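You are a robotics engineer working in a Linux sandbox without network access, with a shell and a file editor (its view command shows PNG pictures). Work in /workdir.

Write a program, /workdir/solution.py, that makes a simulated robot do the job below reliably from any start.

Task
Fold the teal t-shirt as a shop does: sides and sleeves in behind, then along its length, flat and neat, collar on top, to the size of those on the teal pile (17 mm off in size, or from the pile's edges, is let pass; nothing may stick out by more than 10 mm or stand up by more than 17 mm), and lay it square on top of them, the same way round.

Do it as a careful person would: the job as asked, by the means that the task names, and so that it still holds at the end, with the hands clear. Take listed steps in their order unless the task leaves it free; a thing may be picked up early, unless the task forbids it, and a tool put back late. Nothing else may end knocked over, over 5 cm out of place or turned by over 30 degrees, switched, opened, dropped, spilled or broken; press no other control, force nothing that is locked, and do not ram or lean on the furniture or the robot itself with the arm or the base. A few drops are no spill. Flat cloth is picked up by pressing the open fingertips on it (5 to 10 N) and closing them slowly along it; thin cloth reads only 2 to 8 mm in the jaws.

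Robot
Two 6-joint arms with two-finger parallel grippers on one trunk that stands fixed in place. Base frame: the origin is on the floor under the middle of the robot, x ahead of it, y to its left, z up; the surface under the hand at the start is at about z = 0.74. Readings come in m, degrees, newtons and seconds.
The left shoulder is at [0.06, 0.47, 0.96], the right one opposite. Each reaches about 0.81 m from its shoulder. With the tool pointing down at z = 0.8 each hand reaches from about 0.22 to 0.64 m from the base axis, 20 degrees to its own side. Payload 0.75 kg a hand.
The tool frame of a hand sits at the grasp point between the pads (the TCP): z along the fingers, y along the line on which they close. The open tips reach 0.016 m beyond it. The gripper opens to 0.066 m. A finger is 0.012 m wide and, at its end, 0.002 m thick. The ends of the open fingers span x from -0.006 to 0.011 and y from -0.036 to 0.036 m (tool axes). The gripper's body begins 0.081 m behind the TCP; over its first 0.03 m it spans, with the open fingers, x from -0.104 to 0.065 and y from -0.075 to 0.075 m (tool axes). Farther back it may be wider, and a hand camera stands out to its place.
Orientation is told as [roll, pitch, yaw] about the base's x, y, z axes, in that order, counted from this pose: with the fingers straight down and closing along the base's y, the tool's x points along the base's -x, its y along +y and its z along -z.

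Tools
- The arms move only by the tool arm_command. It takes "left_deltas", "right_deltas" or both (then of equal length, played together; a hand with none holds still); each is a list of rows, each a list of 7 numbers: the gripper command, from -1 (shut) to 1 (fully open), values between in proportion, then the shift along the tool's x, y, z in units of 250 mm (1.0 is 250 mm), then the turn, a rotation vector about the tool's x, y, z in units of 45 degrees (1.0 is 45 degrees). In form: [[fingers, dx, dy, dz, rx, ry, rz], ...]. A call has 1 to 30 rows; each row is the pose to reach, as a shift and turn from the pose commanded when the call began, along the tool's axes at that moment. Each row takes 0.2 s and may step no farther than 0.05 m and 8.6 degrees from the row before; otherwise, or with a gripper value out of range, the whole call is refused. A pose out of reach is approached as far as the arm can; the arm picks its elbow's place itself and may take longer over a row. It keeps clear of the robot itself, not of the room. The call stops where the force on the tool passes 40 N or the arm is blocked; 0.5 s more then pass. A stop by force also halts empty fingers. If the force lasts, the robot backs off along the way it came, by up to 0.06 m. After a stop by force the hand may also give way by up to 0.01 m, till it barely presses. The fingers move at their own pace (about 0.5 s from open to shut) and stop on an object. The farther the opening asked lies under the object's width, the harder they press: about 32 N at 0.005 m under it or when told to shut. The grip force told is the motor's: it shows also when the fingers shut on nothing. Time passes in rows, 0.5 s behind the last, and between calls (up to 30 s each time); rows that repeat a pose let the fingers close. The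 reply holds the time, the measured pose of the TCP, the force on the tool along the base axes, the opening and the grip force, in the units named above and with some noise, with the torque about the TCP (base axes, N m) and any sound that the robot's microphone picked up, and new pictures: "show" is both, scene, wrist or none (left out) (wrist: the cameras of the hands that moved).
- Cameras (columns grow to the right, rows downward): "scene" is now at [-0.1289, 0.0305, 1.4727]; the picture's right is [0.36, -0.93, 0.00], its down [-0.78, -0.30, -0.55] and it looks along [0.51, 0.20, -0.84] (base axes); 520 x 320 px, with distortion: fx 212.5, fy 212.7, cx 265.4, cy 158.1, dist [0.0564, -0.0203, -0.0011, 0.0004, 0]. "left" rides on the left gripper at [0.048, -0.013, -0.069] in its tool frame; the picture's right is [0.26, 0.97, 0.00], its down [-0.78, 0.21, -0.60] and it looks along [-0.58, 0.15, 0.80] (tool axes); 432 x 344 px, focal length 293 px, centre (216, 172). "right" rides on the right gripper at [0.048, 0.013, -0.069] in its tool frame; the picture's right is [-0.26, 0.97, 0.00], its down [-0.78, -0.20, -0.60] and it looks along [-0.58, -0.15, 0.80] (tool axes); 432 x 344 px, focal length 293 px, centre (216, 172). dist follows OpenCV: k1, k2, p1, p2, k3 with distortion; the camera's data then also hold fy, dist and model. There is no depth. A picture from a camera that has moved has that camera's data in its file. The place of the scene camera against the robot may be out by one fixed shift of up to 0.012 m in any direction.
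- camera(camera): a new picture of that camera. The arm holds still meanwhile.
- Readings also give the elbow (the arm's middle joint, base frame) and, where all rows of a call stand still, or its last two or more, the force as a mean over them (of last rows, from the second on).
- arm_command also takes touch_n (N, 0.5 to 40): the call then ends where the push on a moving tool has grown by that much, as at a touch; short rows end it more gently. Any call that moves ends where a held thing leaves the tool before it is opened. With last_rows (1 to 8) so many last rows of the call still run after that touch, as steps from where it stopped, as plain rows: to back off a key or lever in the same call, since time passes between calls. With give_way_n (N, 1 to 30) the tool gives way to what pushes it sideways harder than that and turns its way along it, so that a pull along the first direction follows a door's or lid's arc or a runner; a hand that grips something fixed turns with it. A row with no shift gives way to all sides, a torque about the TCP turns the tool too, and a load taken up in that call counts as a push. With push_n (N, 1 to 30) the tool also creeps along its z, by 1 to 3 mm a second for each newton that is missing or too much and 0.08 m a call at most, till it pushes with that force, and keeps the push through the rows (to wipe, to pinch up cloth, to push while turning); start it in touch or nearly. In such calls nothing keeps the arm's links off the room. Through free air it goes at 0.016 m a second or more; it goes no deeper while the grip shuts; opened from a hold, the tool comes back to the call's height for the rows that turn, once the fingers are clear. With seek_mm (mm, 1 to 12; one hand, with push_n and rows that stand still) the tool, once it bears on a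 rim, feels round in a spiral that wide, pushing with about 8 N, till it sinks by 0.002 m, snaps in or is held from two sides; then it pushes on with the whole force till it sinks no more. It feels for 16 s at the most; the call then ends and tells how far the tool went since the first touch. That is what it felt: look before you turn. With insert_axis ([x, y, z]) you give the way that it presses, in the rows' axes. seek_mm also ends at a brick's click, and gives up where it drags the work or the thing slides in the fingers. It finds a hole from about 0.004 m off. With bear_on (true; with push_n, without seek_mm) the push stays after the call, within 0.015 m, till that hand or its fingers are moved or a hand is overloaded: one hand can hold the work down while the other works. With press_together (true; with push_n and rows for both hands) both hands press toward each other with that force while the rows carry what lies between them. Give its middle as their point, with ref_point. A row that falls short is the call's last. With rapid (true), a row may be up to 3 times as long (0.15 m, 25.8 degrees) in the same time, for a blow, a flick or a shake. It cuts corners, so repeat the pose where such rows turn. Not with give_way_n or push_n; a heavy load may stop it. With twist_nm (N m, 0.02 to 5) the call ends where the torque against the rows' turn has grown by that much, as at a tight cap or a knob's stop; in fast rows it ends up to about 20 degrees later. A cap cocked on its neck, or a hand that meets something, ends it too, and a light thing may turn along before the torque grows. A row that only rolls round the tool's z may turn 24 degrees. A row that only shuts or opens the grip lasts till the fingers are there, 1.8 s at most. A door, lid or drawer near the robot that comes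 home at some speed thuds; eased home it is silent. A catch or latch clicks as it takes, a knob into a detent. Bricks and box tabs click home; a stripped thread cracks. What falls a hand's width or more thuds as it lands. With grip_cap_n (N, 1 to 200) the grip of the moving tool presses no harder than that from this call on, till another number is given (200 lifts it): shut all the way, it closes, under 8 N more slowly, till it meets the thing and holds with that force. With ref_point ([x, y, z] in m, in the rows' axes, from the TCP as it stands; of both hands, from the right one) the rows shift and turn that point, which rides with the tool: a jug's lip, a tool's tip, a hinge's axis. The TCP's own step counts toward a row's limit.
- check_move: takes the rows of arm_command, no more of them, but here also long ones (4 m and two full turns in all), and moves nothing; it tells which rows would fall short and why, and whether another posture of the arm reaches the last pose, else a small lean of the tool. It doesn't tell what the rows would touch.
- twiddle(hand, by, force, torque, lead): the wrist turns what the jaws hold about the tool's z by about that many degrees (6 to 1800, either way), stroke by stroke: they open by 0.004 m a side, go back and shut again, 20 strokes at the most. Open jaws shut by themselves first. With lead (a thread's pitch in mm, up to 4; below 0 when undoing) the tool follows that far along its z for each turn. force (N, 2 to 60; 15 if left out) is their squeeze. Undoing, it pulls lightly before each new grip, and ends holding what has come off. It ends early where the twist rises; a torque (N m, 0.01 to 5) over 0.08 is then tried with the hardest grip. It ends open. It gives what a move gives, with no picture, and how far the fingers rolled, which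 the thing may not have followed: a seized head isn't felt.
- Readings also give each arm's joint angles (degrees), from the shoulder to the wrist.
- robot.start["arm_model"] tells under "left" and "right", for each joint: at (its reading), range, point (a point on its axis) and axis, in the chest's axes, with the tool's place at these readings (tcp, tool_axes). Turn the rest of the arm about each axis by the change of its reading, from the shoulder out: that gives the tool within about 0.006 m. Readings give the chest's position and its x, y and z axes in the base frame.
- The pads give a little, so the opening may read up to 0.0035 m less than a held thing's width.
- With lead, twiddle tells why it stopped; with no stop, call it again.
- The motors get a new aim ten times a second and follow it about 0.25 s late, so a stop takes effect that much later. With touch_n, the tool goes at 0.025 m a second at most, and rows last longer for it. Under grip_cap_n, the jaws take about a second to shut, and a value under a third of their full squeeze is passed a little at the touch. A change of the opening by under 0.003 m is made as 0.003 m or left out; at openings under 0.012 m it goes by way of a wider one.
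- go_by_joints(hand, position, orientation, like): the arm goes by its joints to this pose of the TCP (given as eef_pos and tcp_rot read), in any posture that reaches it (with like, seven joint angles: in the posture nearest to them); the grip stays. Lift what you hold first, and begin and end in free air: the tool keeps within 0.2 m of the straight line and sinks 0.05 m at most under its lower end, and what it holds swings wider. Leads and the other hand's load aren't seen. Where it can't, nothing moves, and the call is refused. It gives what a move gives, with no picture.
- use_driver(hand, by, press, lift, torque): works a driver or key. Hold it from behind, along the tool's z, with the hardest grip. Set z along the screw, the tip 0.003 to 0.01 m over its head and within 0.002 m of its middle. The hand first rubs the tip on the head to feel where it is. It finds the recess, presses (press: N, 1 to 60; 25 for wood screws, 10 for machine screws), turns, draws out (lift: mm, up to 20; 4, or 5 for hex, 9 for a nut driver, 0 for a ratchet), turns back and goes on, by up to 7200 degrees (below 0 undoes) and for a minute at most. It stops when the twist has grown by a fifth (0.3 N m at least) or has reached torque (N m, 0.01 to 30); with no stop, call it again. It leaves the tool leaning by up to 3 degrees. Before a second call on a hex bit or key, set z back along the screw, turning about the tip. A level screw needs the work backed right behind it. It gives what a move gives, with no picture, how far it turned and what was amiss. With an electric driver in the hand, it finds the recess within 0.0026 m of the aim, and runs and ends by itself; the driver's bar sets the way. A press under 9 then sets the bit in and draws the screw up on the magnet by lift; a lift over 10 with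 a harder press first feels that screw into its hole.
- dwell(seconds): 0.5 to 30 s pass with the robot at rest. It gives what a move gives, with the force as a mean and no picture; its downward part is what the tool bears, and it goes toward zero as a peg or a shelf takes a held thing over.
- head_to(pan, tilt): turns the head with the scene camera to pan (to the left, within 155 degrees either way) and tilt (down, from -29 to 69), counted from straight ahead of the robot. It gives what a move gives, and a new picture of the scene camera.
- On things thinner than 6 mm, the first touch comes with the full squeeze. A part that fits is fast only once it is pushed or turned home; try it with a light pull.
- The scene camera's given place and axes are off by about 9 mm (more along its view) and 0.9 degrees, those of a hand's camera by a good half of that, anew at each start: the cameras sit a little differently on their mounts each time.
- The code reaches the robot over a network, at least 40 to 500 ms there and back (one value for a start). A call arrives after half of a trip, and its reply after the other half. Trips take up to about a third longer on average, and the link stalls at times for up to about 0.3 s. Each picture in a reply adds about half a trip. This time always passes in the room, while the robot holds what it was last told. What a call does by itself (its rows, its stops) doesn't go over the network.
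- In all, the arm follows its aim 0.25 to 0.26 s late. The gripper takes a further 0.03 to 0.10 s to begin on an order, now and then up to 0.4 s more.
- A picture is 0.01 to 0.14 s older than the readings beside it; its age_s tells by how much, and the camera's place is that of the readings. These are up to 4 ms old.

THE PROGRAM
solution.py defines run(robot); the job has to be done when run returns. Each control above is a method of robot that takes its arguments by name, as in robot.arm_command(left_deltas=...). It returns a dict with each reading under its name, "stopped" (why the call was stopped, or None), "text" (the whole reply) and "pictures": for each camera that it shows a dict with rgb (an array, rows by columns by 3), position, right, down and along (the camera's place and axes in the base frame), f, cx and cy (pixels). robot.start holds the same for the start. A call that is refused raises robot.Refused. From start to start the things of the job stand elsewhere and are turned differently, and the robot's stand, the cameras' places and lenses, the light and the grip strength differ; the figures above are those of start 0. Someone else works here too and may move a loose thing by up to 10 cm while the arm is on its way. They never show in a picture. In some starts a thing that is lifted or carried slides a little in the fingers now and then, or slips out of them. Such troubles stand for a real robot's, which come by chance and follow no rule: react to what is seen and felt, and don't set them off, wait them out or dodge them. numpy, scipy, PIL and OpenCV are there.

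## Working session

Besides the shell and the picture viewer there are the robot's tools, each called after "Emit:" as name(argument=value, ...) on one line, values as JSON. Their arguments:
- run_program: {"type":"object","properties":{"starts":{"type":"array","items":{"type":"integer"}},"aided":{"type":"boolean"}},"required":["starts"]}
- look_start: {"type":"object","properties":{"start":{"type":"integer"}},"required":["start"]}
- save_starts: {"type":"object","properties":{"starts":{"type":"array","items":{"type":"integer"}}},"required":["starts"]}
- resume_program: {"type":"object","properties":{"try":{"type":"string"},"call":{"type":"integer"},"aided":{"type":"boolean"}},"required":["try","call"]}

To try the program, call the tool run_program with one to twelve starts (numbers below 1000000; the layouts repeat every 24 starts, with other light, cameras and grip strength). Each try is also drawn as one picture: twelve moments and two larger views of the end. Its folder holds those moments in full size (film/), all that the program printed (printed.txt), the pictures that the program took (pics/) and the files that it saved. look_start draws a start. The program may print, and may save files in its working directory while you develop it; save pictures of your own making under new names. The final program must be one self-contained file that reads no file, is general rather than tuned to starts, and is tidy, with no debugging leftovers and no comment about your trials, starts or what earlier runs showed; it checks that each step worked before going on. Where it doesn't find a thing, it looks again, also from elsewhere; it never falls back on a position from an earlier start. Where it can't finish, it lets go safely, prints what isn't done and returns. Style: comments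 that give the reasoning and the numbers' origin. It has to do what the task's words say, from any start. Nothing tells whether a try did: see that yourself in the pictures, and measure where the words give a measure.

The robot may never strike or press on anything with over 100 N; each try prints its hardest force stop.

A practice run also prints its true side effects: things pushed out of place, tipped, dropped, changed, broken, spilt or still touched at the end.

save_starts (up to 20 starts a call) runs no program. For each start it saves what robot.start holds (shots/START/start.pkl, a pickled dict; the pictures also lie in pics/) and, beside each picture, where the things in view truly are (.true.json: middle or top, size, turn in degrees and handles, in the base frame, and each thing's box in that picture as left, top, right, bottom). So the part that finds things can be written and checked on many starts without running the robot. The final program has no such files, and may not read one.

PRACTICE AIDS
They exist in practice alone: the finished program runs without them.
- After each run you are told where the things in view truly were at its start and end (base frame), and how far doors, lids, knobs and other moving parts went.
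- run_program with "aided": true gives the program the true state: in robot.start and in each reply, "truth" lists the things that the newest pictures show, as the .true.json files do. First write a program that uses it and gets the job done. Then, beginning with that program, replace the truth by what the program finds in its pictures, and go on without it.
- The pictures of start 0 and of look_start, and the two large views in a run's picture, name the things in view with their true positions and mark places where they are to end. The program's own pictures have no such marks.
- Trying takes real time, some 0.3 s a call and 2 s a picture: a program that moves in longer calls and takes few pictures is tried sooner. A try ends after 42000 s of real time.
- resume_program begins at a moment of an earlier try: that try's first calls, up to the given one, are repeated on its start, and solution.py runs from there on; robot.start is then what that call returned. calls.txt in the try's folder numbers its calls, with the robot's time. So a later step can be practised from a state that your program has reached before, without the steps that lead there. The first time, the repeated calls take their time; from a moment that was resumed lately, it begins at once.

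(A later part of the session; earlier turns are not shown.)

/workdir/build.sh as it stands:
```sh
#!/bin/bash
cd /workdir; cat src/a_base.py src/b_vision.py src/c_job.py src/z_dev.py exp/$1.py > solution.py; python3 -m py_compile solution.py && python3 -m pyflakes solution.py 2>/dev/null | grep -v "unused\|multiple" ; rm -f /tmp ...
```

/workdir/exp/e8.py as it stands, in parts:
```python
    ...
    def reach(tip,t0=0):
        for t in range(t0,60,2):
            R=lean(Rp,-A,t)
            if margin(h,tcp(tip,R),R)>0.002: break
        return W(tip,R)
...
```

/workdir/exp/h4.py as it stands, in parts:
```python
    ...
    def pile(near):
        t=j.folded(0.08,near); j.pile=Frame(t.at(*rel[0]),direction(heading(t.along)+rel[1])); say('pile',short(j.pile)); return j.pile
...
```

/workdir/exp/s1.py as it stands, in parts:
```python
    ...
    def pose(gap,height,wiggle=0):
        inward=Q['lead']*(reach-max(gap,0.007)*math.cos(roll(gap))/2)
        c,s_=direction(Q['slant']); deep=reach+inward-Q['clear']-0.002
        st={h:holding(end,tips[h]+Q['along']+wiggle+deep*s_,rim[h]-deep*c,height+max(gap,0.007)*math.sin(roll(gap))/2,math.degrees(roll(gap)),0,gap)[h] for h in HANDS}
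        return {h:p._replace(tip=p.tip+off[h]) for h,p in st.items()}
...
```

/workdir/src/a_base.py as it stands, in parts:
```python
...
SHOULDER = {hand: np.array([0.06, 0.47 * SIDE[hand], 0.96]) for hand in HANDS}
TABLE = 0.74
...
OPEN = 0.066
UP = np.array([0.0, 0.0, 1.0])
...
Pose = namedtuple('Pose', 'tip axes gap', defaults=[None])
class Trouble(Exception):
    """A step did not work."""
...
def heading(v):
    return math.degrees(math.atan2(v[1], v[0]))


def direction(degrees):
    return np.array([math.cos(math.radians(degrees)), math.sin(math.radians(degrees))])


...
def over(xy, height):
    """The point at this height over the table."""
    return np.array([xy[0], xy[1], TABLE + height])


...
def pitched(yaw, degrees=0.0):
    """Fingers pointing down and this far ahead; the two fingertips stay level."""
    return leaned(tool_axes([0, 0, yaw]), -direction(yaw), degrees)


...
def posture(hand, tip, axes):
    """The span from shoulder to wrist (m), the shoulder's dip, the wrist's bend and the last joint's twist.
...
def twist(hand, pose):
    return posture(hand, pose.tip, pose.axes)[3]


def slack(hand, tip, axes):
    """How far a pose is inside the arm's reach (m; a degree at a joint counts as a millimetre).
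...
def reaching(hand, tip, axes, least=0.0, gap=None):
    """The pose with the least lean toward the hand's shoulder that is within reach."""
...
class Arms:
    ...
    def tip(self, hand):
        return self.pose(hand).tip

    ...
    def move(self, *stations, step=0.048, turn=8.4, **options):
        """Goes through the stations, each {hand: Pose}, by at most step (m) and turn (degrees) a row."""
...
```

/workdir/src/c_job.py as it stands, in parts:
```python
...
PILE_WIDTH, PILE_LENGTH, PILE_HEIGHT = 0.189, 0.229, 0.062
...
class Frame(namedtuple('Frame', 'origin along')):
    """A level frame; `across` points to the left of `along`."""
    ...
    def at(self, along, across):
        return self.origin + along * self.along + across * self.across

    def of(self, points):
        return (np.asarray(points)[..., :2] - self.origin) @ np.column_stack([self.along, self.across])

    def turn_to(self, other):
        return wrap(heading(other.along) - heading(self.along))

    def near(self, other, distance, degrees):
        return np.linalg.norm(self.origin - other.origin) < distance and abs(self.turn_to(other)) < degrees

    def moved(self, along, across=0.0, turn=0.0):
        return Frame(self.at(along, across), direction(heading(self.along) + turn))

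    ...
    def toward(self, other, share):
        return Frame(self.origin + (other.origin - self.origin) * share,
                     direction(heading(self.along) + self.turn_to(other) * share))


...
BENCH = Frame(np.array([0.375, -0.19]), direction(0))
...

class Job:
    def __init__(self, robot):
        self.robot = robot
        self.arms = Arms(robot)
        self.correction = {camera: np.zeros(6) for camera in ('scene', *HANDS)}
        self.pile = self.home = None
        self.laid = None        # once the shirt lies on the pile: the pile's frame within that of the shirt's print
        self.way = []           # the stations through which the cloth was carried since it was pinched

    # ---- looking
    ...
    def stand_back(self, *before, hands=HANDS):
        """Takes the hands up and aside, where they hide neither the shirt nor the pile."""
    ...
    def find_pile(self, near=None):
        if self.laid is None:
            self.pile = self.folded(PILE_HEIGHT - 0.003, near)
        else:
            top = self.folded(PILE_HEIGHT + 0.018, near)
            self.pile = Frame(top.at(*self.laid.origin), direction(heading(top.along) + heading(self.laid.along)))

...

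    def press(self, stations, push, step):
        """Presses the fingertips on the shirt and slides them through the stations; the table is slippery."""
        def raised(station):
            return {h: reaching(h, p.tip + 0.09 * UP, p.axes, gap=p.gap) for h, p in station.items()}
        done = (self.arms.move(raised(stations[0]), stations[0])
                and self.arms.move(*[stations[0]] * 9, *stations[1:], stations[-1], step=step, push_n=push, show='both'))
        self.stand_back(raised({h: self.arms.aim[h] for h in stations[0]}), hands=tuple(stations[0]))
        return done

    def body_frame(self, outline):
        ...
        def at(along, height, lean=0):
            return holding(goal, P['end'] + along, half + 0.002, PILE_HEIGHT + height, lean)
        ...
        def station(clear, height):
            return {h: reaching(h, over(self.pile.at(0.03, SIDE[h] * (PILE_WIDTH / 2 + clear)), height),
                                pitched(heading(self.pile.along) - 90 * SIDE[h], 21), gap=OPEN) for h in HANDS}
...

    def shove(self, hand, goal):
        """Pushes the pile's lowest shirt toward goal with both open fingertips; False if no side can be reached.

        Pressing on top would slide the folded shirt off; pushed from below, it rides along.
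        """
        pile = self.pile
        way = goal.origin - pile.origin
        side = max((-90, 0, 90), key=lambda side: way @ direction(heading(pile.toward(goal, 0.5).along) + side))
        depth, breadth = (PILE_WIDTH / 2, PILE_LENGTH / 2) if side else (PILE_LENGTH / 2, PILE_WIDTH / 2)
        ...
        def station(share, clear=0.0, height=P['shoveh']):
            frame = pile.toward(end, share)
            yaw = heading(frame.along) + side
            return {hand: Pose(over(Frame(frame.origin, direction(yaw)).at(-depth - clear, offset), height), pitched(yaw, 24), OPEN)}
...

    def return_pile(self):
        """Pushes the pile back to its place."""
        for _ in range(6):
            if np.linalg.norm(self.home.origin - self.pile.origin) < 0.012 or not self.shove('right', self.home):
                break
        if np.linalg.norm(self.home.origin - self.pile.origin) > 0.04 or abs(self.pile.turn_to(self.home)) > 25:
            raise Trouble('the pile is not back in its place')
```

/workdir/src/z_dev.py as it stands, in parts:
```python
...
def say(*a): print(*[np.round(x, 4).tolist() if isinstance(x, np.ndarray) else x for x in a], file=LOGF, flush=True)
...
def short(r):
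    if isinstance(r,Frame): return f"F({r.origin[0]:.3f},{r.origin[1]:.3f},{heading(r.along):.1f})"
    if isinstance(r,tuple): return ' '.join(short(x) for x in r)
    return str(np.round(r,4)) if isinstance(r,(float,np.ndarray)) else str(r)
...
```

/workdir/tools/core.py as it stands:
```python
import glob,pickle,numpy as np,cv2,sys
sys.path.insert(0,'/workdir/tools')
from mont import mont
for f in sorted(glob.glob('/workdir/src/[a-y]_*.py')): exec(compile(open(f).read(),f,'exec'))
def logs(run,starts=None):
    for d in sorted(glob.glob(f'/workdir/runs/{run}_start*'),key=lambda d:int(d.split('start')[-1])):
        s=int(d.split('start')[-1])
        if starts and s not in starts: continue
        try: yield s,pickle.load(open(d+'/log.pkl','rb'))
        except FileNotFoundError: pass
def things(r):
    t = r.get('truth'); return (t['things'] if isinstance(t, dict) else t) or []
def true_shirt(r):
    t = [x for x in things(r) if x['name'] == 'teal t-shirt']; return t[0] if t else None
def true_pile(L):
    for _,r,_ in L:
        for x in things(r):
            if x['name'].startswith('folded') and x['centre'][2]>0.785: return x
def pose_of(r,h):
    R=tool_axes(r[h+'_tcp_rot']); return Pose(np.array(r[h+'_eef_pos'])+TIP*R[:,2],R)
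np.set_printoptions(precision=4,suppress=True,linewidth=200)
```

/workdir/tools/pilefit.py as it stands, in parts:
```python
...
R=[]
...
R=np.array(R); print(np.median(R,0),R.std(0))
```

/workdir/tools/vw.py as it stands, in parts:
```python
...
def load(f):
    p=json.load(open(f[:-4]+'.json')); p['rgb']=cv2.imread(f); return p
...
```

View /tmp/b.png

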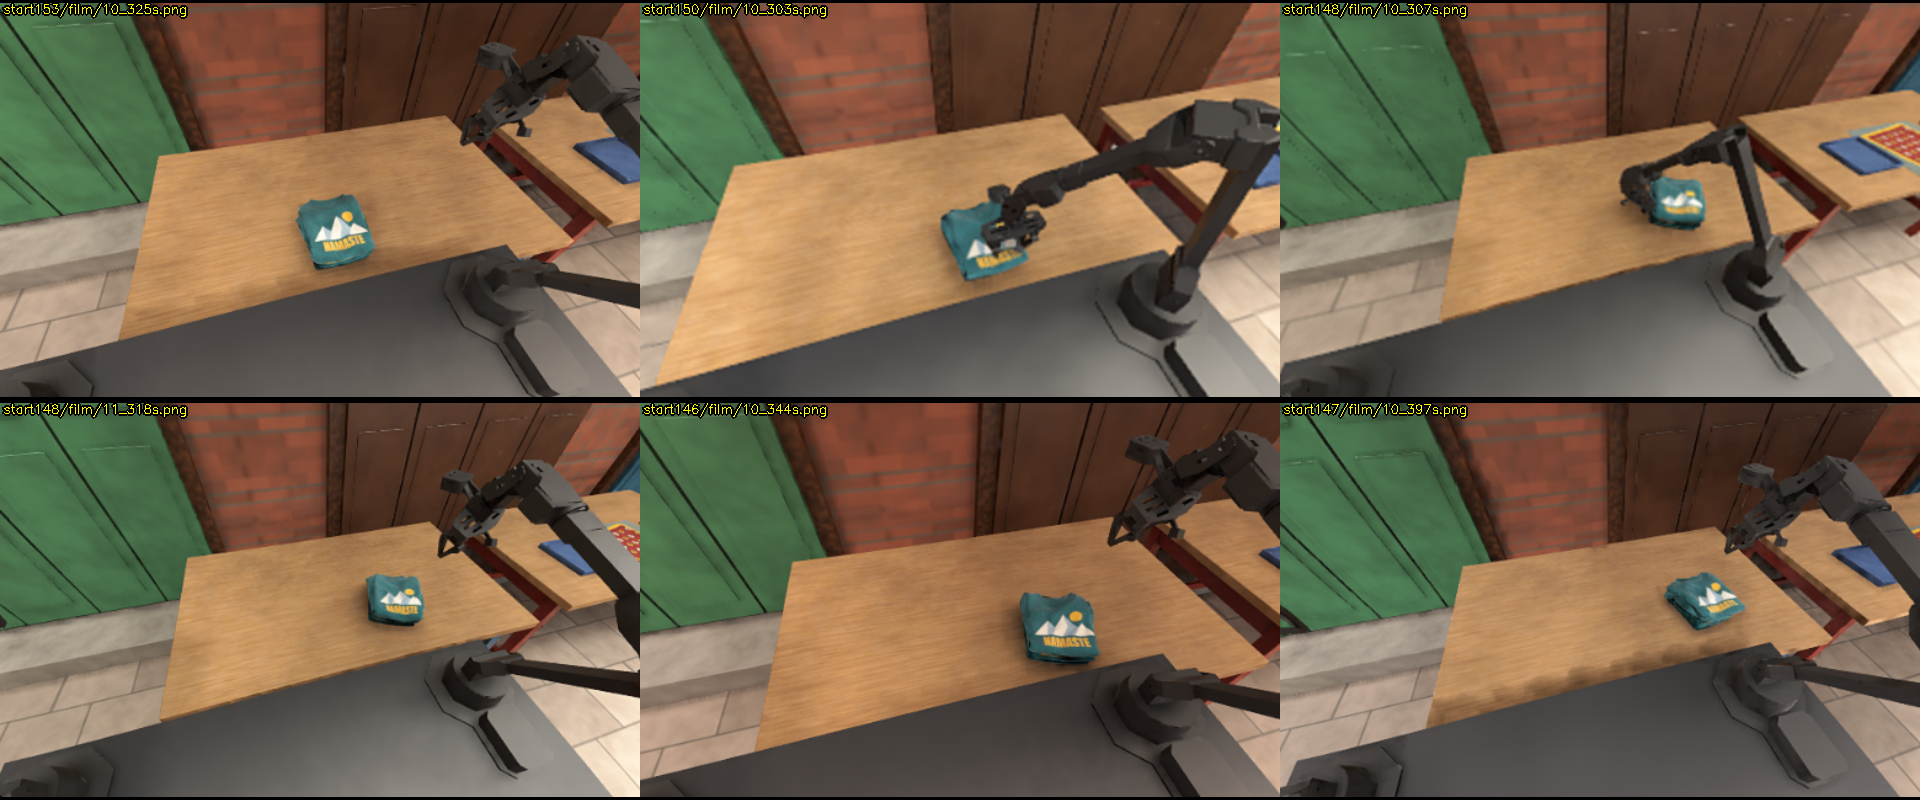

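```bash
cd /workdir && cp -r src src_old68 && python3 - <<'EOF'
s=open('src/c_job.py').read()
a=s.index("    def shove(self, hand, goal):")
new='''    def return_pile(self):
        """Pushes the pile back by its lowest shirt: pressing on top would slide the folded shirt off."""
        for _ in range(9):
            stroke = next_stroke(self.pile, self.home)
            if stroke is None:
                break
            shares = np.linspace(0, 1, 2 + int(stroke.length / 0.04))
            # The fingertips come down well clear of the pile and glide on the table.
            self.press([{'right': reaching('right', *stroke.pusher(share, clear)[:2], gap=OPEN)}
                        for share, clear in ((0, CLEAR), *((share, 0) for share in shares))], 2, 0.015, back=0.03 * -stroke.frame(1).along)
            self.find_pile(stroke.frame(1).origin)
            say('SHOVE', stroke[1:], short(stroke.frame(1).moved(0, 0, -stroke.side)), short(self.pile))
        if not self.pile.near(self.home, 0.04, 25):
            raise Trouble('the pile is not back in its place')
'''
s=s[:a]+new
s=s.replace('''class Job:
''','''CLEAR = 0.045       # the fingertips lie up to 20 mm from where they are read and seen


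class Stroke(namedtuple('Stroke', 'pile side length skew turn')):
    """A push of the pile with the right hand's two open fingertips.

    It goes toward side (degrees from the pile's collar), drifts by skew to the left of that and turns the pile.
    """

    def frame(self, share):
        """The pile's middle and the direction of the push, when this share of the stroke is done."""
        chord = self.pile.moved(0, 0, self.side + share * self.turn / 2)
        return chord.moved(share * self.length, share * self.length * math.tan(math.radians(self.skew)), share * self.turn / 2)

    def pusher(self, share, clear=0.0):
        """The line of the push has to pass the middle by the bend's curvature times (0.12 m) squared."""
        frame, depth = self.frame(share), (PILE_WIDTH if self.side else PILE_LENGTH) / 2
        offset = -depth * math.tan(math.radians(self.skew)) - 0.12 ** 2 * math.radians(self.turn) / self.length
        return Pose(over(frame.at(-depth - clear, offset), 0.018), pitched(heading(frame.along), 26))

    def possible(self):
        """Within reach, over the table (its near edge lies at x < 0.225) and clear of the shoulder."""
        return self.length > 0.015 and all(
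            slack('right', pose.tip, pose.axes) > -0.03 and abs(twist('right', pose)) < 165 and pose.tip[0] > 0.24
            and np.linalg.norm((pose.tip - SHOULDER['right'])[:2]) > 0.245 for pose in (self.pusher(0, CLEAR), self.pusher(1)))


def stroke_toward(pile, goal, side, longest):
    """The pile follows the fingers up to 12 degrees askew and round a bend of 100 degrees a metre.

    Where that does not lead to the goal, up to 15 degrees of the goal's direction are given up.
    """
    way = pile.moved(0, 0, side).of(goal.origin)
    aim, distance, wanted = heading(way), np.linalg.norm(way), pile.turn_to(goal)
    turn = np.clip(np.clip(wanted, 2 * (aim - 12), 2 * (aim + 12)), wanted - 15, wanted + 15)
    turn = np.clip(turn, -100 * distance, 100 * distance)
    skew = np.clip(aim - turn / 2, -12, 12)
    length = distance * math.cos(math.radians(aim - turn / 2 - skew)) * math.cos(math.radians(skew))
    share = min(1.0, longest / max(length, 0.001))
    return Stroke(pile, side, length * share, skew, np.clip(turn, -100 * abs(length), 100 * abs(length)) * share)


def next_stroke(pile, home):
    """The next push on the pile's way home, or None if none helps.

    The hand gets behind the pile only at some places, so what is missing ahead is made up as
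    soon as it can be, as long as the pile's left side then stays within reach.
    """
    middle = Frame(pile.origin, pile.toward(home, 0.5).along)
    ahead, left = middle.of(home.origin)
    if math.hypot(ahead, left) < 0.02:
        return None
    if ahead > 0.02 + 0.1 * abs(left):
        for share in (1, 0.7, 0.4):
            stroke = stroke_toward(pile, Frame(middle.at(ahead, np.clip(left, -0.2 * ahead, 0.2 * ahead)), home.along), 0, share * ahead)
            if stroke.possible() and (left > -0.025 - 0.2 * ahead or stroke_toward(stroke.frame(1), home, -90, 0.1).possible()):
                return stroke
    stroke = stroke_toward(pile, home, 90 * np.sign(left), 0.1 if ahead > -0.3 * left else 0.16)
    return stroke if stroke.possible() else None


class Job:
''')
s=s.replace('''    def press(self, stations, push, step):
        """Presses the fingertips on the shirt and slides them through the stations; the table is slippery."""
        def raised(station):
            return {h: reaching(h, p.tip + 0.09 * UP, p.axes, gap=p.gap) for h, p in station.items()}
        done = (self.arms.move(raised(stations[0]), stations[0])
                and self.arms.move(*[stations[0]] * 9, *stations[1:], stations[-1], step=step, push_n=push, show='both'))
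        self.stand_back(raised({h: self.arms.aim[h] for h in stations[0]}), hands=tuple(stations[0]))
        return done
''','''    def press(self, stations, push, step, back=np.zeros(2)):
        """Presses the fingertips down, slides them through the stations, and lifts them off, shifted by back."""
        def raised(station, rise, shift=np.zeros(2)):
            return {h: reaching(h, p.tip + np.append(shift, rise), p.axes, gap=p.gap) for h, p in station.items()}
        # Hands come and go at the height of the pile with the shirt on it and 5 cm more.
        high = max(0.09, TABLE + 0.15 - min(p.tip[2] for p in stations[0].values()))
        done = (self.arms.move(raised(stations[0], high), stations[0])
                and self.arms.move(*[stations[0]] * 9, *stations[1:], stations[-1], step=step, push_n=push, show='both'))
        last = {h: self.arms.aim[h] for h in stations[0]}
        self.stand_back(raised(last, 0.03, back), raised(last, high, back), hands=tuple(last))
        return done
''')
open('src/c_job.py','w').write(s)
EOF
cat > tools/w1.py <<'EOF'
exec(open('/workdir/tools/core.py').read())
rng=np.random.default_rng(0)
H=[(0.45,-0.39,-4),(0.5,-0.49,-1),(0.357,-0.59,-27),(0.54,-0.53,12),(0.473,-0.405,33),(0.427,-0.647,-22),(0.325,-0.515,20),(0.545,-0.595,-29),(0.4,-0.423,-29),(0.579,-0.627,-22),(0.392,-0.64,13),(0.354,-0.384,8),(0.442,-0.524,16),
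(0.58,-0.38,-33),(0.58,-0.38,33),(0.32,-0.38,-33),(0.32,-0.38,33),(0.58,-0.65,33),(0.58,-0.65,-33),(0.32,-0.65,33),(0.32,-0.65,-33),(0.47,-0.38,-33),(0.47,-0.45,-20),(0.5,-0.4,0)]
def sim(home,noise,v=False):
    n=lambda s:noise*rng.normal()*s
    p=Frame(BENCH.origin+[n(0.008),n(0.01)],direction(heading(BENCH.along)+n(4))); k=0; bends=[]
    for k in range(9):
        seen=p.moved(n(0.003),n(0.004),n(1.5))
        s=next_stroke(seen,home)
        if s is None: break
        if v: print('     ',np.round(s[1:],3),np.round(s.frame(1).origin,3),round(heading(s.frame(1).along)-s.side),[np.round(posture('right',*q[:2]),2).tolist() for q in (s.pusher(0,CLEAR),s.pusher(1))])
        L=max(0,s.length+n(0.009)); f=L/s.length
        p=Stroke(p,s.side,L,s.skew*(1-noise*rng.uniform(0,0.6))+n(2),s.turn*f*(1-noise*rng.uniform(0,0.3))+n(3)*min(1,L/0.1)).frame(1).moved(0,0,-s.side)
    return np.linalg.norm(p.origin-home.origin),abs(p.turn_to(home)),k,home.of(p.origin)
for x,y,h in H:
    home=Frame(np.array([x,y]),direction(h)); r0=sim(home,0,len(sys.argv)>1); R=np.array([sim(home,1)[:3] for _ in range(60)])
    print((x,y,h),'ideal',np.round(1000*r0[3]),round(r0[1]),r0[2],'| mean',round(1000*R[:,0].mean()),round(R[:,1].mean()),round(R[:,2].mean(),1),'max',round(1000*R[:,0].max()),round(R[:,1].max()),'fail',np.mean((R[:,0]>0.045)|(R[:,1]>27)).round(2))
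EOF
python3 tools/w1.py; python3 - <<'EOF'
import json,glob
H=[]
for s in range(20):
    for f in glob.glob(f'/workdir/shots/{s}/pics/*scene*.true.json'):
        t=[x for x in json.load(open(f))['things'] if x['name'].startswith('fold') and x['centre'][2]>0.785]
        if t: H.append((s,t[0]['centre'][0],t[0]['centre'][1],t[0]['yaw']+90))
print(H)
EOF
```

```text
(0.45, -0.39, -4) ideal [-15.   4.] 15 2 | mean 26 11 3.1 max 54 22 fail 0.07
(0.5, -0.49, -1) ideal [-18.  -9.] 15 4 | mean 25 9 4.9 max 60 20 fail 0.23
(0.357, -0.59, -27) ideal [0. 0.] 0 4 | mean 20 7 3.3 max 425 24 fail 0.03
(0.54, -0.53, 12) ideal [0. 0.] 0 4 | mean 10 6 4.6 max 23 17 fail 0.0
(0.473, -0.405, 33) ideal [-4.  0.] 10 2 | mean 25 11 3.0 max 83 23 fail 0.18
(0.427, -0.647, -22) ideal [-0. -0.] 11 5 | mean 21 10 5.0 max 72 19 fail 0.05
(0.325, -0.515, 20) ideal [1. 2.] 14 2 | mean 38 15 2.4 max 352 23 fail 0.07
(0.545, -0.595, -29) ideal [0. 0.] 0 6 | mean 55 6 7.1 max 244 19 fail 0.35
(0.4, -0.423, -29) ideal [-4. -2.] 15 3 | mean 21 14 3.0 max 55 22 fail 0.07
(0.579, -0.627, -22) ideal [  1. -16.] 3 7 | mean 62 5 6.8 max 287 14 fail 0.28
(0.392, -0.64, 13) ideal [0. 0.] 0 3 | mean 18 4 3.1 max 461 15 fail 0.02
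(0.354, -0.384, 8) ideal [0. 0.] 0 2 | mean 17 5 2.1 max 196 14 fail 0.02
(0.442, -0.524, 16) ideal [0. 0.] 0 3 | mean 14 3 2.7 max 48 10 fail 0.02
(0.58, -0.38, -33) ideal [-165. -101.] 16 2 | mean 113 13 2.4 max 280 35 fail 0.5
(0.58, -0.38, 33) ideal [0. 0.] 0 4 | mean 11 3 4.1 max 25 8 fail 0.0
(0.32, -0.38, -33) ideal [0. 0.] 13 2 | mean 67 20 1.5 max 217 38 fail 0.27
(0.32, -0.38, 33) ideal [33. -1.] 13 5 | mean 43 18 3.6 max 204 44 fail 0.43
(0.58, -0.65, 33) ideal [0. 0.] 0 4 | mean 21 3 4.2 max 543 37 fail 0.02
(0.58, -0.65, -33) ideal [0. 0.] 0 8 | mean 64 6 7.0 max 281 19 fail 0.32
(0.32, -0.65, 33) ideal [ 27. -15.] 15 3 | mean 84 17 4.7 max 479 42 fail 0.5
(0.32, -0.65, -33) ideal [-0. -0.] 0 3 | mean 15 6 3.3 max 133 17 fail 0.03
(0.47, -0.38, -33) ideal [-72. -44.] 15 2 | mean 59 16 2.8 max 119 34 fail 0.57
(0.47, -0.45, -20) ideal [-31. -15.] 15 7 | mean 46 9 5.6 max 313 20 fail 0.5
(0.5, -0.4, 0) ideal [-36.  -1.] 13 6 | mean 36 9 5.9 max 72 20 fail 0.5
[(0, 0.45, -0.392, -4.0), (2, 0.357, -0.592, -27.0), (4, 0.541, -0.53, 12.0), (6, 0.473, -0.405, 33.0), (7, 0.427, -0.647, -22.0), (8, 0.325, -0.515, 20.0), (10, 0.401, -0.423, -29.0), (11, 0.354, -0.384, 8.0), (12, 0.481, -0.469, -12.0), (14, 0.475, -0.495, -30.0), (18, 0.42, -0.523, 0.0), (19, 0.428, -0.391, 17.0)]
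```

```bash
cd /workdir && wc -l src/*.py exp/p3.py && cat build.sh && cat src/a_base.py
```

```text
  200 src/a_base.py
  163 src/b_vision.py
  683 src/c_job.py
   79 src/z_dev.py
   27 exp/p3.py
 1152 total
#!/bin/bash
cd /workdir; cat src/a_base.py src/b_vision.py src/c_job.py src/z_dev.py exp/$1.py > solution.py; python3 -m py_compile solution.py && python3 -m pyflakes solution.py 2>/dev/null | grep -v "unused\|multiple" ; rm -f /tmp/variant_$1_*
"""Folds the teal t-shirt and lays it on the teal pile."""
import math
import re
from collections import namedtuple

import cv2
import numpy as np
from scipy.optimize import least_squares
from scipy.spatial.transform import Rotation
from scipy.stats import siegelslopes

HANDS = ('left', 'right')
SIDE = {'left': 1, 'right': -1}
SHOULDER = {hand: np.array([0.06, 0.47 * SIDE[hand], 0.96]) for hand in HANDS}
TABLE = 0.74
TIP = 0.016          # the fingertips reach this far beyond the TCP
OPEN = 0.066
UP = np.array([0.0, 0.0, 1.0])

# Where a hand is to be: its fingertips, its tool axes and its opening (None keeps it).
Pose = namedtuple('Pose', 'tip axes gap', defaults=[None])


class Trouble(Exception):
    """A step did not work."""


# ---------------------------------------------------------------- geometry

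def unit(v):
    return v / np.linalg.norm(v)


def heading(v):
    return math.degrees(math.atan2(v[1], v[0]))


def direction(degrees):
    return np.array([math.cos(math.radians(degrees)), math.sin(math.radians(degrees))])


def left_of(v):
    return np.array([-v[1], v[0]])


def wrap(degrees):
    return (degrees + 180) % 360 - 180


def over(xy, height):
    """The point at this height over the table."""
    return np.array([xy[0], xy[1], TABLE + height])


def tool_axes(roll_pitch_yaw):
    return Rotation.from_euler('xyz', roll_pitch_yaw, degrees=True).as_matrix() @ np.diag([-1.0, 1.0, -1.0])


def leaned(axes, toward, degrees):
    """The same tool with its wrist leaning toward a level direction."""
    return Rotation.from_rotvec(np.append(left_of(toward), 0) * math.radians(degrees)).as_matrix() @ axes


def pitched(yaw, degrees=0.0):
    """Fingers pointing down and this far ahead; the two fingertips stay level."""
    return leaned(tool_axes([0, 0, yaw]), -direction(yaw), degrees)


def bearing(hand, point):
    return heading(np.asarray(point)[:2] - SHOULDER[hand][:2])


def posture(hand, tip, axes):
    """The span from shoulder to wrist (m), the shoulder's dip, the wrist's bend and the last joint's twist.

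    From the arm model: the wrist lies 0.2 m behind the TCP, the upper arm is 0.306 m long and
    cranked by 11.3 degrees, and the forearm is 0.3 m long.
    """
    wrist = tip - (0.2 + TIP) * axes[:, 2] - SHOULDER[hand]
    span = np.linalg.norm(wrist)
    dip = math.acos(wrist[2] / span) - math.acos(min(1.0, (0.3058 ** 2 + span ** 2 - 0.3 ** 2) / (2 * 0.3058 * span)))
    forearm = unit(wrist - 0.3058 * np.append(math.sin(dip) * unit(wrist[:2]), math.cos(dip)))
    hinge = np.cross(forearm, axes[:, 2])
    return (span, math.degrees(dip) - 11.3, math.degrees(math.acos(np.clip(forearm @ axes[:, 2], -1, 1))),
            math.degrees(math.atan2(hinge @ axes[:, 0], hinge @ axes[:, 1])))


def twist(hand, pose):
    return posture(hand, pose.tip, pose.axes)[3]


def slack(hand, tip, axes):
    """How far a pose is inside the arm's reach (m; a degree at a joint counts as a millimetre).

    The shoulder dips by 70 degrees and the wrist bends by 126; 3 degrees of each are kept in hand.
    """
    span, dip, bend, _ = posture(hand, tip, axes)
    return min(0.6 - span, 0.001 * (67 - dip), 0.001 * (123 - bend))


def reaching(hand, tip, axes, least=0.0, gap=None):
    """The pose with the least lean toward the hand's shoulder that is within reach."""
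    tip = np.asarray(tip, float)
    back = -direction(bearing(hand, tip))
    # Of the poses that reach, max takes the first.
    return max((Pose(tip, leaned(axes, back, lean), gap) for lean in np.arange(least, 80, 2.0)),
               key=lambda pose: min(slack(hand, tip, pose.axes), 0.004))


def level(hand, tip, yaw, least=0.0):
    """Tool axes that reach with the least pitch, so that both fingertips touch down together."""
    sign = 1 if abs(wrap(bearing(hand, tip) - yaw)) <= 90 else -1
    # Pressing aims some 15 mm beyond the table; of the pitches that reach there, max takes the first.
    return max((pitched(yaw, sign * pitch) for pitch in np.arange(least, 52, 2.0)),
               key=lambda axes: min(slack(hand, tip + 0.015 * axes[:, 2], axes), 0.002))


# ---------------------------------------------------------------- motion

class Arms:
    """Moves the hands along lines between poses and keeps the newest readings."""

    def __init__(self, robot):
        self.robot = robot
        self.reading = robot.start
        self.aim = {hand: self.pose(hand)._replace(gap=OPEN) for hand in HANDS}

    def pose(self, hand):
        axes = tool_axes(self.reading[hand + '_tcp_rot'])
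        return Pose(np.array(self.reading[hand + '_eef_pos']) + TIP * axes[:, 2], axes)

    def tip(self, hand):
        return self.pose(hand).tip

    def holds(self, hand):
        """Shut on nothing the jaws read 0; cloth reads from 1 mm, a big wad still under 20 mm."""
        return 0.0008 < self.reading[hand + '_finger_gap'] < 0.02

    def move(self, *stations, step=0.048, turn=8.4, **options):
        """Goes through the stations, each {hand: Pose}, by at most step (m) and turn (degrees) a row."""
        hands = list(stations[0])
        rows = {hand: [self.aim[hand]] for hand in hands}
        for station in stations:
            legs = {hand: self._leg(hand, rows[hand][-1], station[hand]) for hand in hands}
            count = max(1, *(math.ceil(max(length / step, angle / turn)) for length, angle, _ in legs.values()))
            for hand in hands:
                rows[hand] += [legs[hand][2](i / count) for i in range(1, count + 1)]
        show = options.pop('show', 'none')
        total = len(rows[hands[0]]) - 1
        # A call takes 30 rows; the fast turns of free moves are kept under half a turn a call.
        most = 30 if 'push_n' in options else 21
        for first in range(0, total, most):
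            last = min(first + most, total)
            deltas = {hand + '_deltas': [self._row(rows[hand][first], pose) for pose in rows[hand][first + 1:last + 1]]
                      for hand in hands}
            self.reading = self.robot.arm_command(**deltas, **options, show=show if last == total else 'none')
            # Falling short by no more than the arms sag anyway does no harm.
            cut_short = self.reading['stopped'] or any(float(m) > 0.02 for m in re.findall(r'short by ([\d.]+) m', self.reading['text']))
            for hand in hands:
                self.aim[hand] = rows[hand][last]
                if cut_short or 'push_n' in options:
                    # Such a call ends elsewhere than its rows say, and the next one counts from there.
                    self.aim[hand] = self.pose(hand)._replace(gap=self.aim[hand].gap)
            if cut_short:
                return False
        return True

    def free(self, hand, pose):
        """Gets a hand that was stopped back to a pose in free air: up and open first, then by its joints."""
        stuck = self.pose(hand)
        self.move({hand: Pose(stuck.tip - 0.03 * stuck.axes[:, 2] + 0.08 * UP, stuck.axes, OPEN)})
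        angles = Rotation.from_matrix(pose.axes @ np.diag([-1.0, 1.0, -1.0])).as_euler('xyz', degrees=True)
        self.reading = self.robot.go_by_joints(hand=hand, position=(pose.tip - TIP * pose.axes[:, 2]).tolist(),
                                               orientation=angles.tolist(), like=[0, 0, 0, 90, 0, 60, 0])
        self.aim[hand] = pose
        if self.reading['stopped']:
            raise Trouble('a hand is stuck')

    @staticmethod
    def _leg(hand, start, end):
        """Length, turn and course of the straight way of the TCP between two poses."""
        begin = start.tip - TIP * start.axes[:, 2]
        shift = end.tip - TIP * end.axes[:, 2] - begin
        spin = Rotation.from_matrix(start.axes.T @ end.axes).as_rotvec()
        turn = twist(hand, start) - twist(hand, end) + bearing(hand, end.tip) - bearing(hand, start.tip)
        if abs(turn) > 120 and turn * (start.axes @ spin)[2] < 0:
            spin *= 1 - 2 * math.pi / np.linalg.norm(spin)      # the short way round would pass the joint's end
        opening = 0.0 if end.gap is None else end.gap - start.gap

        def at(share):
            axes = start.axes @ Rotation.from_rotvec(spin * share).as_matrix()
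            return Pose(begin + shift * share + TIP * axes[:, 2], axes, start.gap + opening * share)
        return np.linalg.norm(shift), math.degrees(np.linalg.norm(spin)), at

    @staticmethod
    def _row(origin, pose):
        shift = origin.axes.T @ (pose.tip - origin.tip - TIP * (pose.axes - origin.axes)[:, 2])
        spin = Rotation.from_matrix(origin.axes.T @ pose.axes).as_rotvec(degrees=True)
        return [float(v) for v in (np.clip(2 * pose.gap / OPEN - 1, -1, 1), *(shift / 0.25), *(spin / 45))]
```

```bash
cd /workdir && cat src/b_vision.py
```

```text
# ---------------------------------------------------------------- pictures

class View:
    """A picture with its camera, corrected by a turn and a shift in the camera's own axes."""

    def __init__(self, picture, correction=np.zeros(6)):
        self.picture = picture
        self.rgb = np.asarray(picture['rgb'], np.float32)
        axes = np.column_stack([picture['right'], picture['down'], picture['along']])
        self.eye = np.array(picture['position']) + axes @ correction[3:]
        self.axes = axes @ Rotation.from_rotvec(correction[:3]).as_matrix()

    def pixels(self, points):
        p = self.picture
        local = (points - self.eye) @ self.axes
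        depth = np.maximum(local[..., 2], 1e-3)
        x, y = np.clip(local[..., 0] / depth, -2, 2), np.clip(local[..., 1] / depth, -2, 2)
        k1, k2, p1, p2, k3 = p.get('dist', (0, 0, 0, 0, 0))
        r2 = x * x + y * y
        radial = np.maximum(1 + r2 * (k1 + r2 * (k2 + r2 * k3)), 0.8)
        u = x * radial + 2 * p1 * x * y + p2 * (r2 + 2 * x * x)
        v = y * radial + 2 * p2 * x * y + p1 * (r2 + 2 * y * y)
        return np.stack([u * p['f'] + p['cx'], v * p.get('fy', p['f']) + p['cy']], -1)

    def colours(self, grid, height):
        """The picture laid out on a grid of (x, y) places at this height; black where it ends."""
        points = np.concatenate([grid, np.full(grid.shape[:2] + (1,), TABLE + height)], -1)
        at = self.pixels(points).astype(np.float32)
        return cv2.remap(self.rgb, at[..., 0], at[..., 1], cv2.INTER_LINEAR)

    def patches(self, grid, height, without=None):
        """The outlines of the teal patches on a grid, as (x, y) points, largest first.

        What the solid with the corners `without` covers in the picture is left out.
        """
        cell = grid[1, 0, 0] - grid[0, 0, 0]
        teal = tealness(self.colours(grid, height))
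        if without is not None:
            rays = without - self.eye
            cover = self.eye[:2] + rays[:, :2] * ((TABLE + height - self.eye[2]) / rays[:, 2:])
            cells = np.round((cover - grid[0, 0]) / cell).astype(np.int32)[:, ::-1]
            cv2.fillConvexPoly(teal, cv2.convexHull(np.ascontiguousarray(cells)), -1.0)
        sure = cv2.morphologyEx((teal > 0.07).astype(np.uint8), cv2.MORPH_OPEN, np.ones((3, 3)))
        # The edge lies half way from wood to cloth; the grey robot does too, so only next to sure cloth.
        mask = (cv2.dilate(sure, np.ones((5, 5))) > 0) & (teal > -0.03)
        contours, _ = cv2.findContours(mask.astype(np.uint8), cv2.RETR_EXTERNAL, cv2.CHAIN_APPROX_NONE)
        contours = sorted(contours, key=cv2.contourArea, reverse=True)
        return [grid[c[:, 0, 1], c[:, 0, 0]] for c in contours if cv2.contourArea(c) * cell ** 2 > 1e-4]


def grid_round(centre, reach, cell):
    """Places (x, y) in rows and columns, out to reach on each side of centre."""
    xs, ys = (np.arange(c - r, c + r, cell) for c, r in zip(centre, np.broadcast_to(reach, 2)))
    return np.stack(np.meshgrid(xs, ys, indexing='ij'), -1)


def tealness(rgb):
    """About +0.2 on the cloth, -0.25 on wood and 0 on the robot, in light and in shadow."""
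    return (np.minimum(rgb[..., 1], rgb[..., 2]) - rgb[..., 0]) / (rgb.sum(-1) + 10)


def area(outline):
    return cv2.contourArea(cv2.convexHull(outline.astype(np.float32)))


def farthest(points, way, band=0.002):
    """The middle of the points that lie farthest along a direction."""
    along = points @ way
    return points[along >= along.max() - band].mean(0)


def edge(outline, outward, middle, reach):
    """A point on the outline's straight edge and its normal, from the stretch within reach of middle."""
    along = left_of(outward)
    places = (outline - middle) @ along
    rim = [farthest(outline[near], outward, 0.001) for near in
           (np.abs(places - place) < 0.003 for place in np.arange(-reach, reach, 0.005)) if near.any()]
    if len(rim) < 8:
        raise Trouble('an edge of the shirt is not in view')
    x, y = ((np.array(rim) - middle) @ np.column_stack([along, outward])).T
    slope, offset = siegelslopes(y, x)          # by medians first, so a hand before the edge does no harm
    close = np.abs(y - offset - slope * x) <= max(0.005, np.median(np.abs(y - offset - slope * x)))
    slope, offset = np.polyfit(x[close], y[close], 1)
    return middle + offset * outward, unit(outward - slope * along)


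def printed_area(view, outline, height):
    """How much of what lies well within an outline is not teal (m2)."""
    grid = grid_round((outline.min(0) + outline.max(0)) / 2, np.ptp(outline, axis=0) / 2 + 0.01, 0.002)
    inside = np.zeros(grid.shape[:2], np.uint8)
    cv2.fillPoly(inside, [np.ascontiguousarray(np.round((outline - grid[0, 0]) / 0.002).astype(np.int32)[:, ::-1])], 1)
    return np.sum((cv2.erode(inside, np.ones((15, 15))) > 0) & (tealness(view.colours(grid, height)) < 0.04)) * 0.002 ** 2


def white_hills(view, outline, height):
    """The places (4 mm2 each) of each print of white hills, 55 cm2 in size, that lies within an outline."""
    grid = grid_round((outline.min(0) + outline.max(0)) / 2, np.ptp(outline, axis=0) / 2 + 0.05, 0.002)
    inside = np.zeros(grid.shape[:2], np.uint8)
    cells = np.round((outline - grid[0, 0]) / 0.002).astype(np.int32)[:, ::-1]
    cv2.fillConvexPoly(inside, cv2.convexHull(np.ascontiguousarray(cells)), 1)
    rgb = view.colours(grid, height)
    # In blue light the white is twice as bright as the cloth, the wood and the print's yellow.
    cloth, white = np.percentile(rgb[inside > 0, 2], (50, 97))
    _, labels = cv2.connectedComponents((rgb[..., 2] > (cloth + white) / 2).astype(np.uint8))
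    sizes = np.bincount(labels[inside > 0])
    found = [grid[(labels == label) & (tealness(rgb) < 0.09)] for label in np.flatnonzero(sizes > 600) if label]
    return [hills for hills in found if 800 < len(hills) < 2000]


def visible_tip(pose):
    """The last 5 mm of the fingers are too thin for the scene camera; their middle lies at tool x = 2.5 mm."""
    return pose.tip + pose.axes @ np.array([0.0025, 0.0, -0.005])


def fingertip_pixel(view, empty, pose):
    """Where the shut fingers end in a scene picture, or None; empty is that picture without the hands."""
    expected, behind = view.pixels(np.array([visible_tip(pose), pose.tip - 0.03 * pose.axes[:, 2]]))
    pointing = unit(expected - behind)
    offsets = np.stack(np.meshgrid(*[np.arange(-16, 16, 0.2)] * 2), -1)
    at = (expected + offsets).astype(np.float32)
    now, before = (cv2.remap(v.rgb, at[..., 0], at[..., 1], cv2.INTER_LINEAR) for v in (view, empty))
    if np.mean(tealness(before) < -0.05) < 0.9:
        return None
    ratio = now[..., 0] / (before[..., 0] + 1)
    # Half way from the wood's brightness to the black fingers'.
    dark = ratio < (np.percentile(ratio, 75) + np.percentile(ratio, 3)) / 2
    count, labels, stats, _ = cv2.connectedComponentsWithStats(dark.astype(np.uint8))
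    if count < 2 or np.percentile(ratio, 3) > 0.55:
        return None
    end = farthest(offsets[labels == 1 + np.argmax(stats[1:, cv2.CC_STAT_AREA])], pointing, 0.8)
    return expected + end if np.abs(end).max() < 13 else None


def scene_correction(picture, tips, pixels):
    """The camera's turn and shift that bring the fingertips to their pixels.

    The residuals are weighed by what is stated of them: the arms read to about a pixel, and the
    camera is off by about 0.9 degrees and, with its fixed shift, by about 12 mm.
    """
    spread = np.array([math.radians(0.7)] * 3 + [0.009] * 3)

    def residuals(scaled):
        return np.append(View(picture, scaled * spread).pixels(tips) - pixels, scaled)
    return least_squares(residuals, np.zeros(6), loss='soft_l1', f_scale=2.0).x * spread


def wrist_correction(pictures, pose):
    """The hand camera's shift across its view that puts the shut fingertips at their peak in its pictures."""
    # The fingers ride with the camera, so they alone are dark in every picture.
    bright = cv2.GaussianBlur(np.max([np.asarray(p['rgb'], np.float32).max(-1) for p in pictures], 0), (0, 0), 1.0)
    view = View(pictures[-1])
    peak = pose.tip + 0.0085 * pose.axes[:, 0]      # the corner of the fingers' end that faces the camera
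    expected = view.pixels(peak)
    u, v = np.round(expected).astype(int)
    window = bright[v - 60:v + 70, u - 70:u + 70].astype(np.uint8)
    dark = cv2.threshold(window, 0, 1, cv2.THRESH_BINARY_INV | cv2.THRESH_OTSU)[1]
    _, labels, stats, _ = cv2.connectedComponentsWithStats(dark)
    rows, columns = np.nonzero(labels == 1 + np.argmax(stats[1:, cv2.CC_STAT_AREA]))
    found = farthest(np.column_stack([columns + u - 70, rows + v - 60]), np.array([0, -1]), 2)
    depth = (peak - view.eye) @ view.axes[:, 2]
    return np.array([0, 0, 0, *((expected - found) * depth / view.picture['f']), 0])
```

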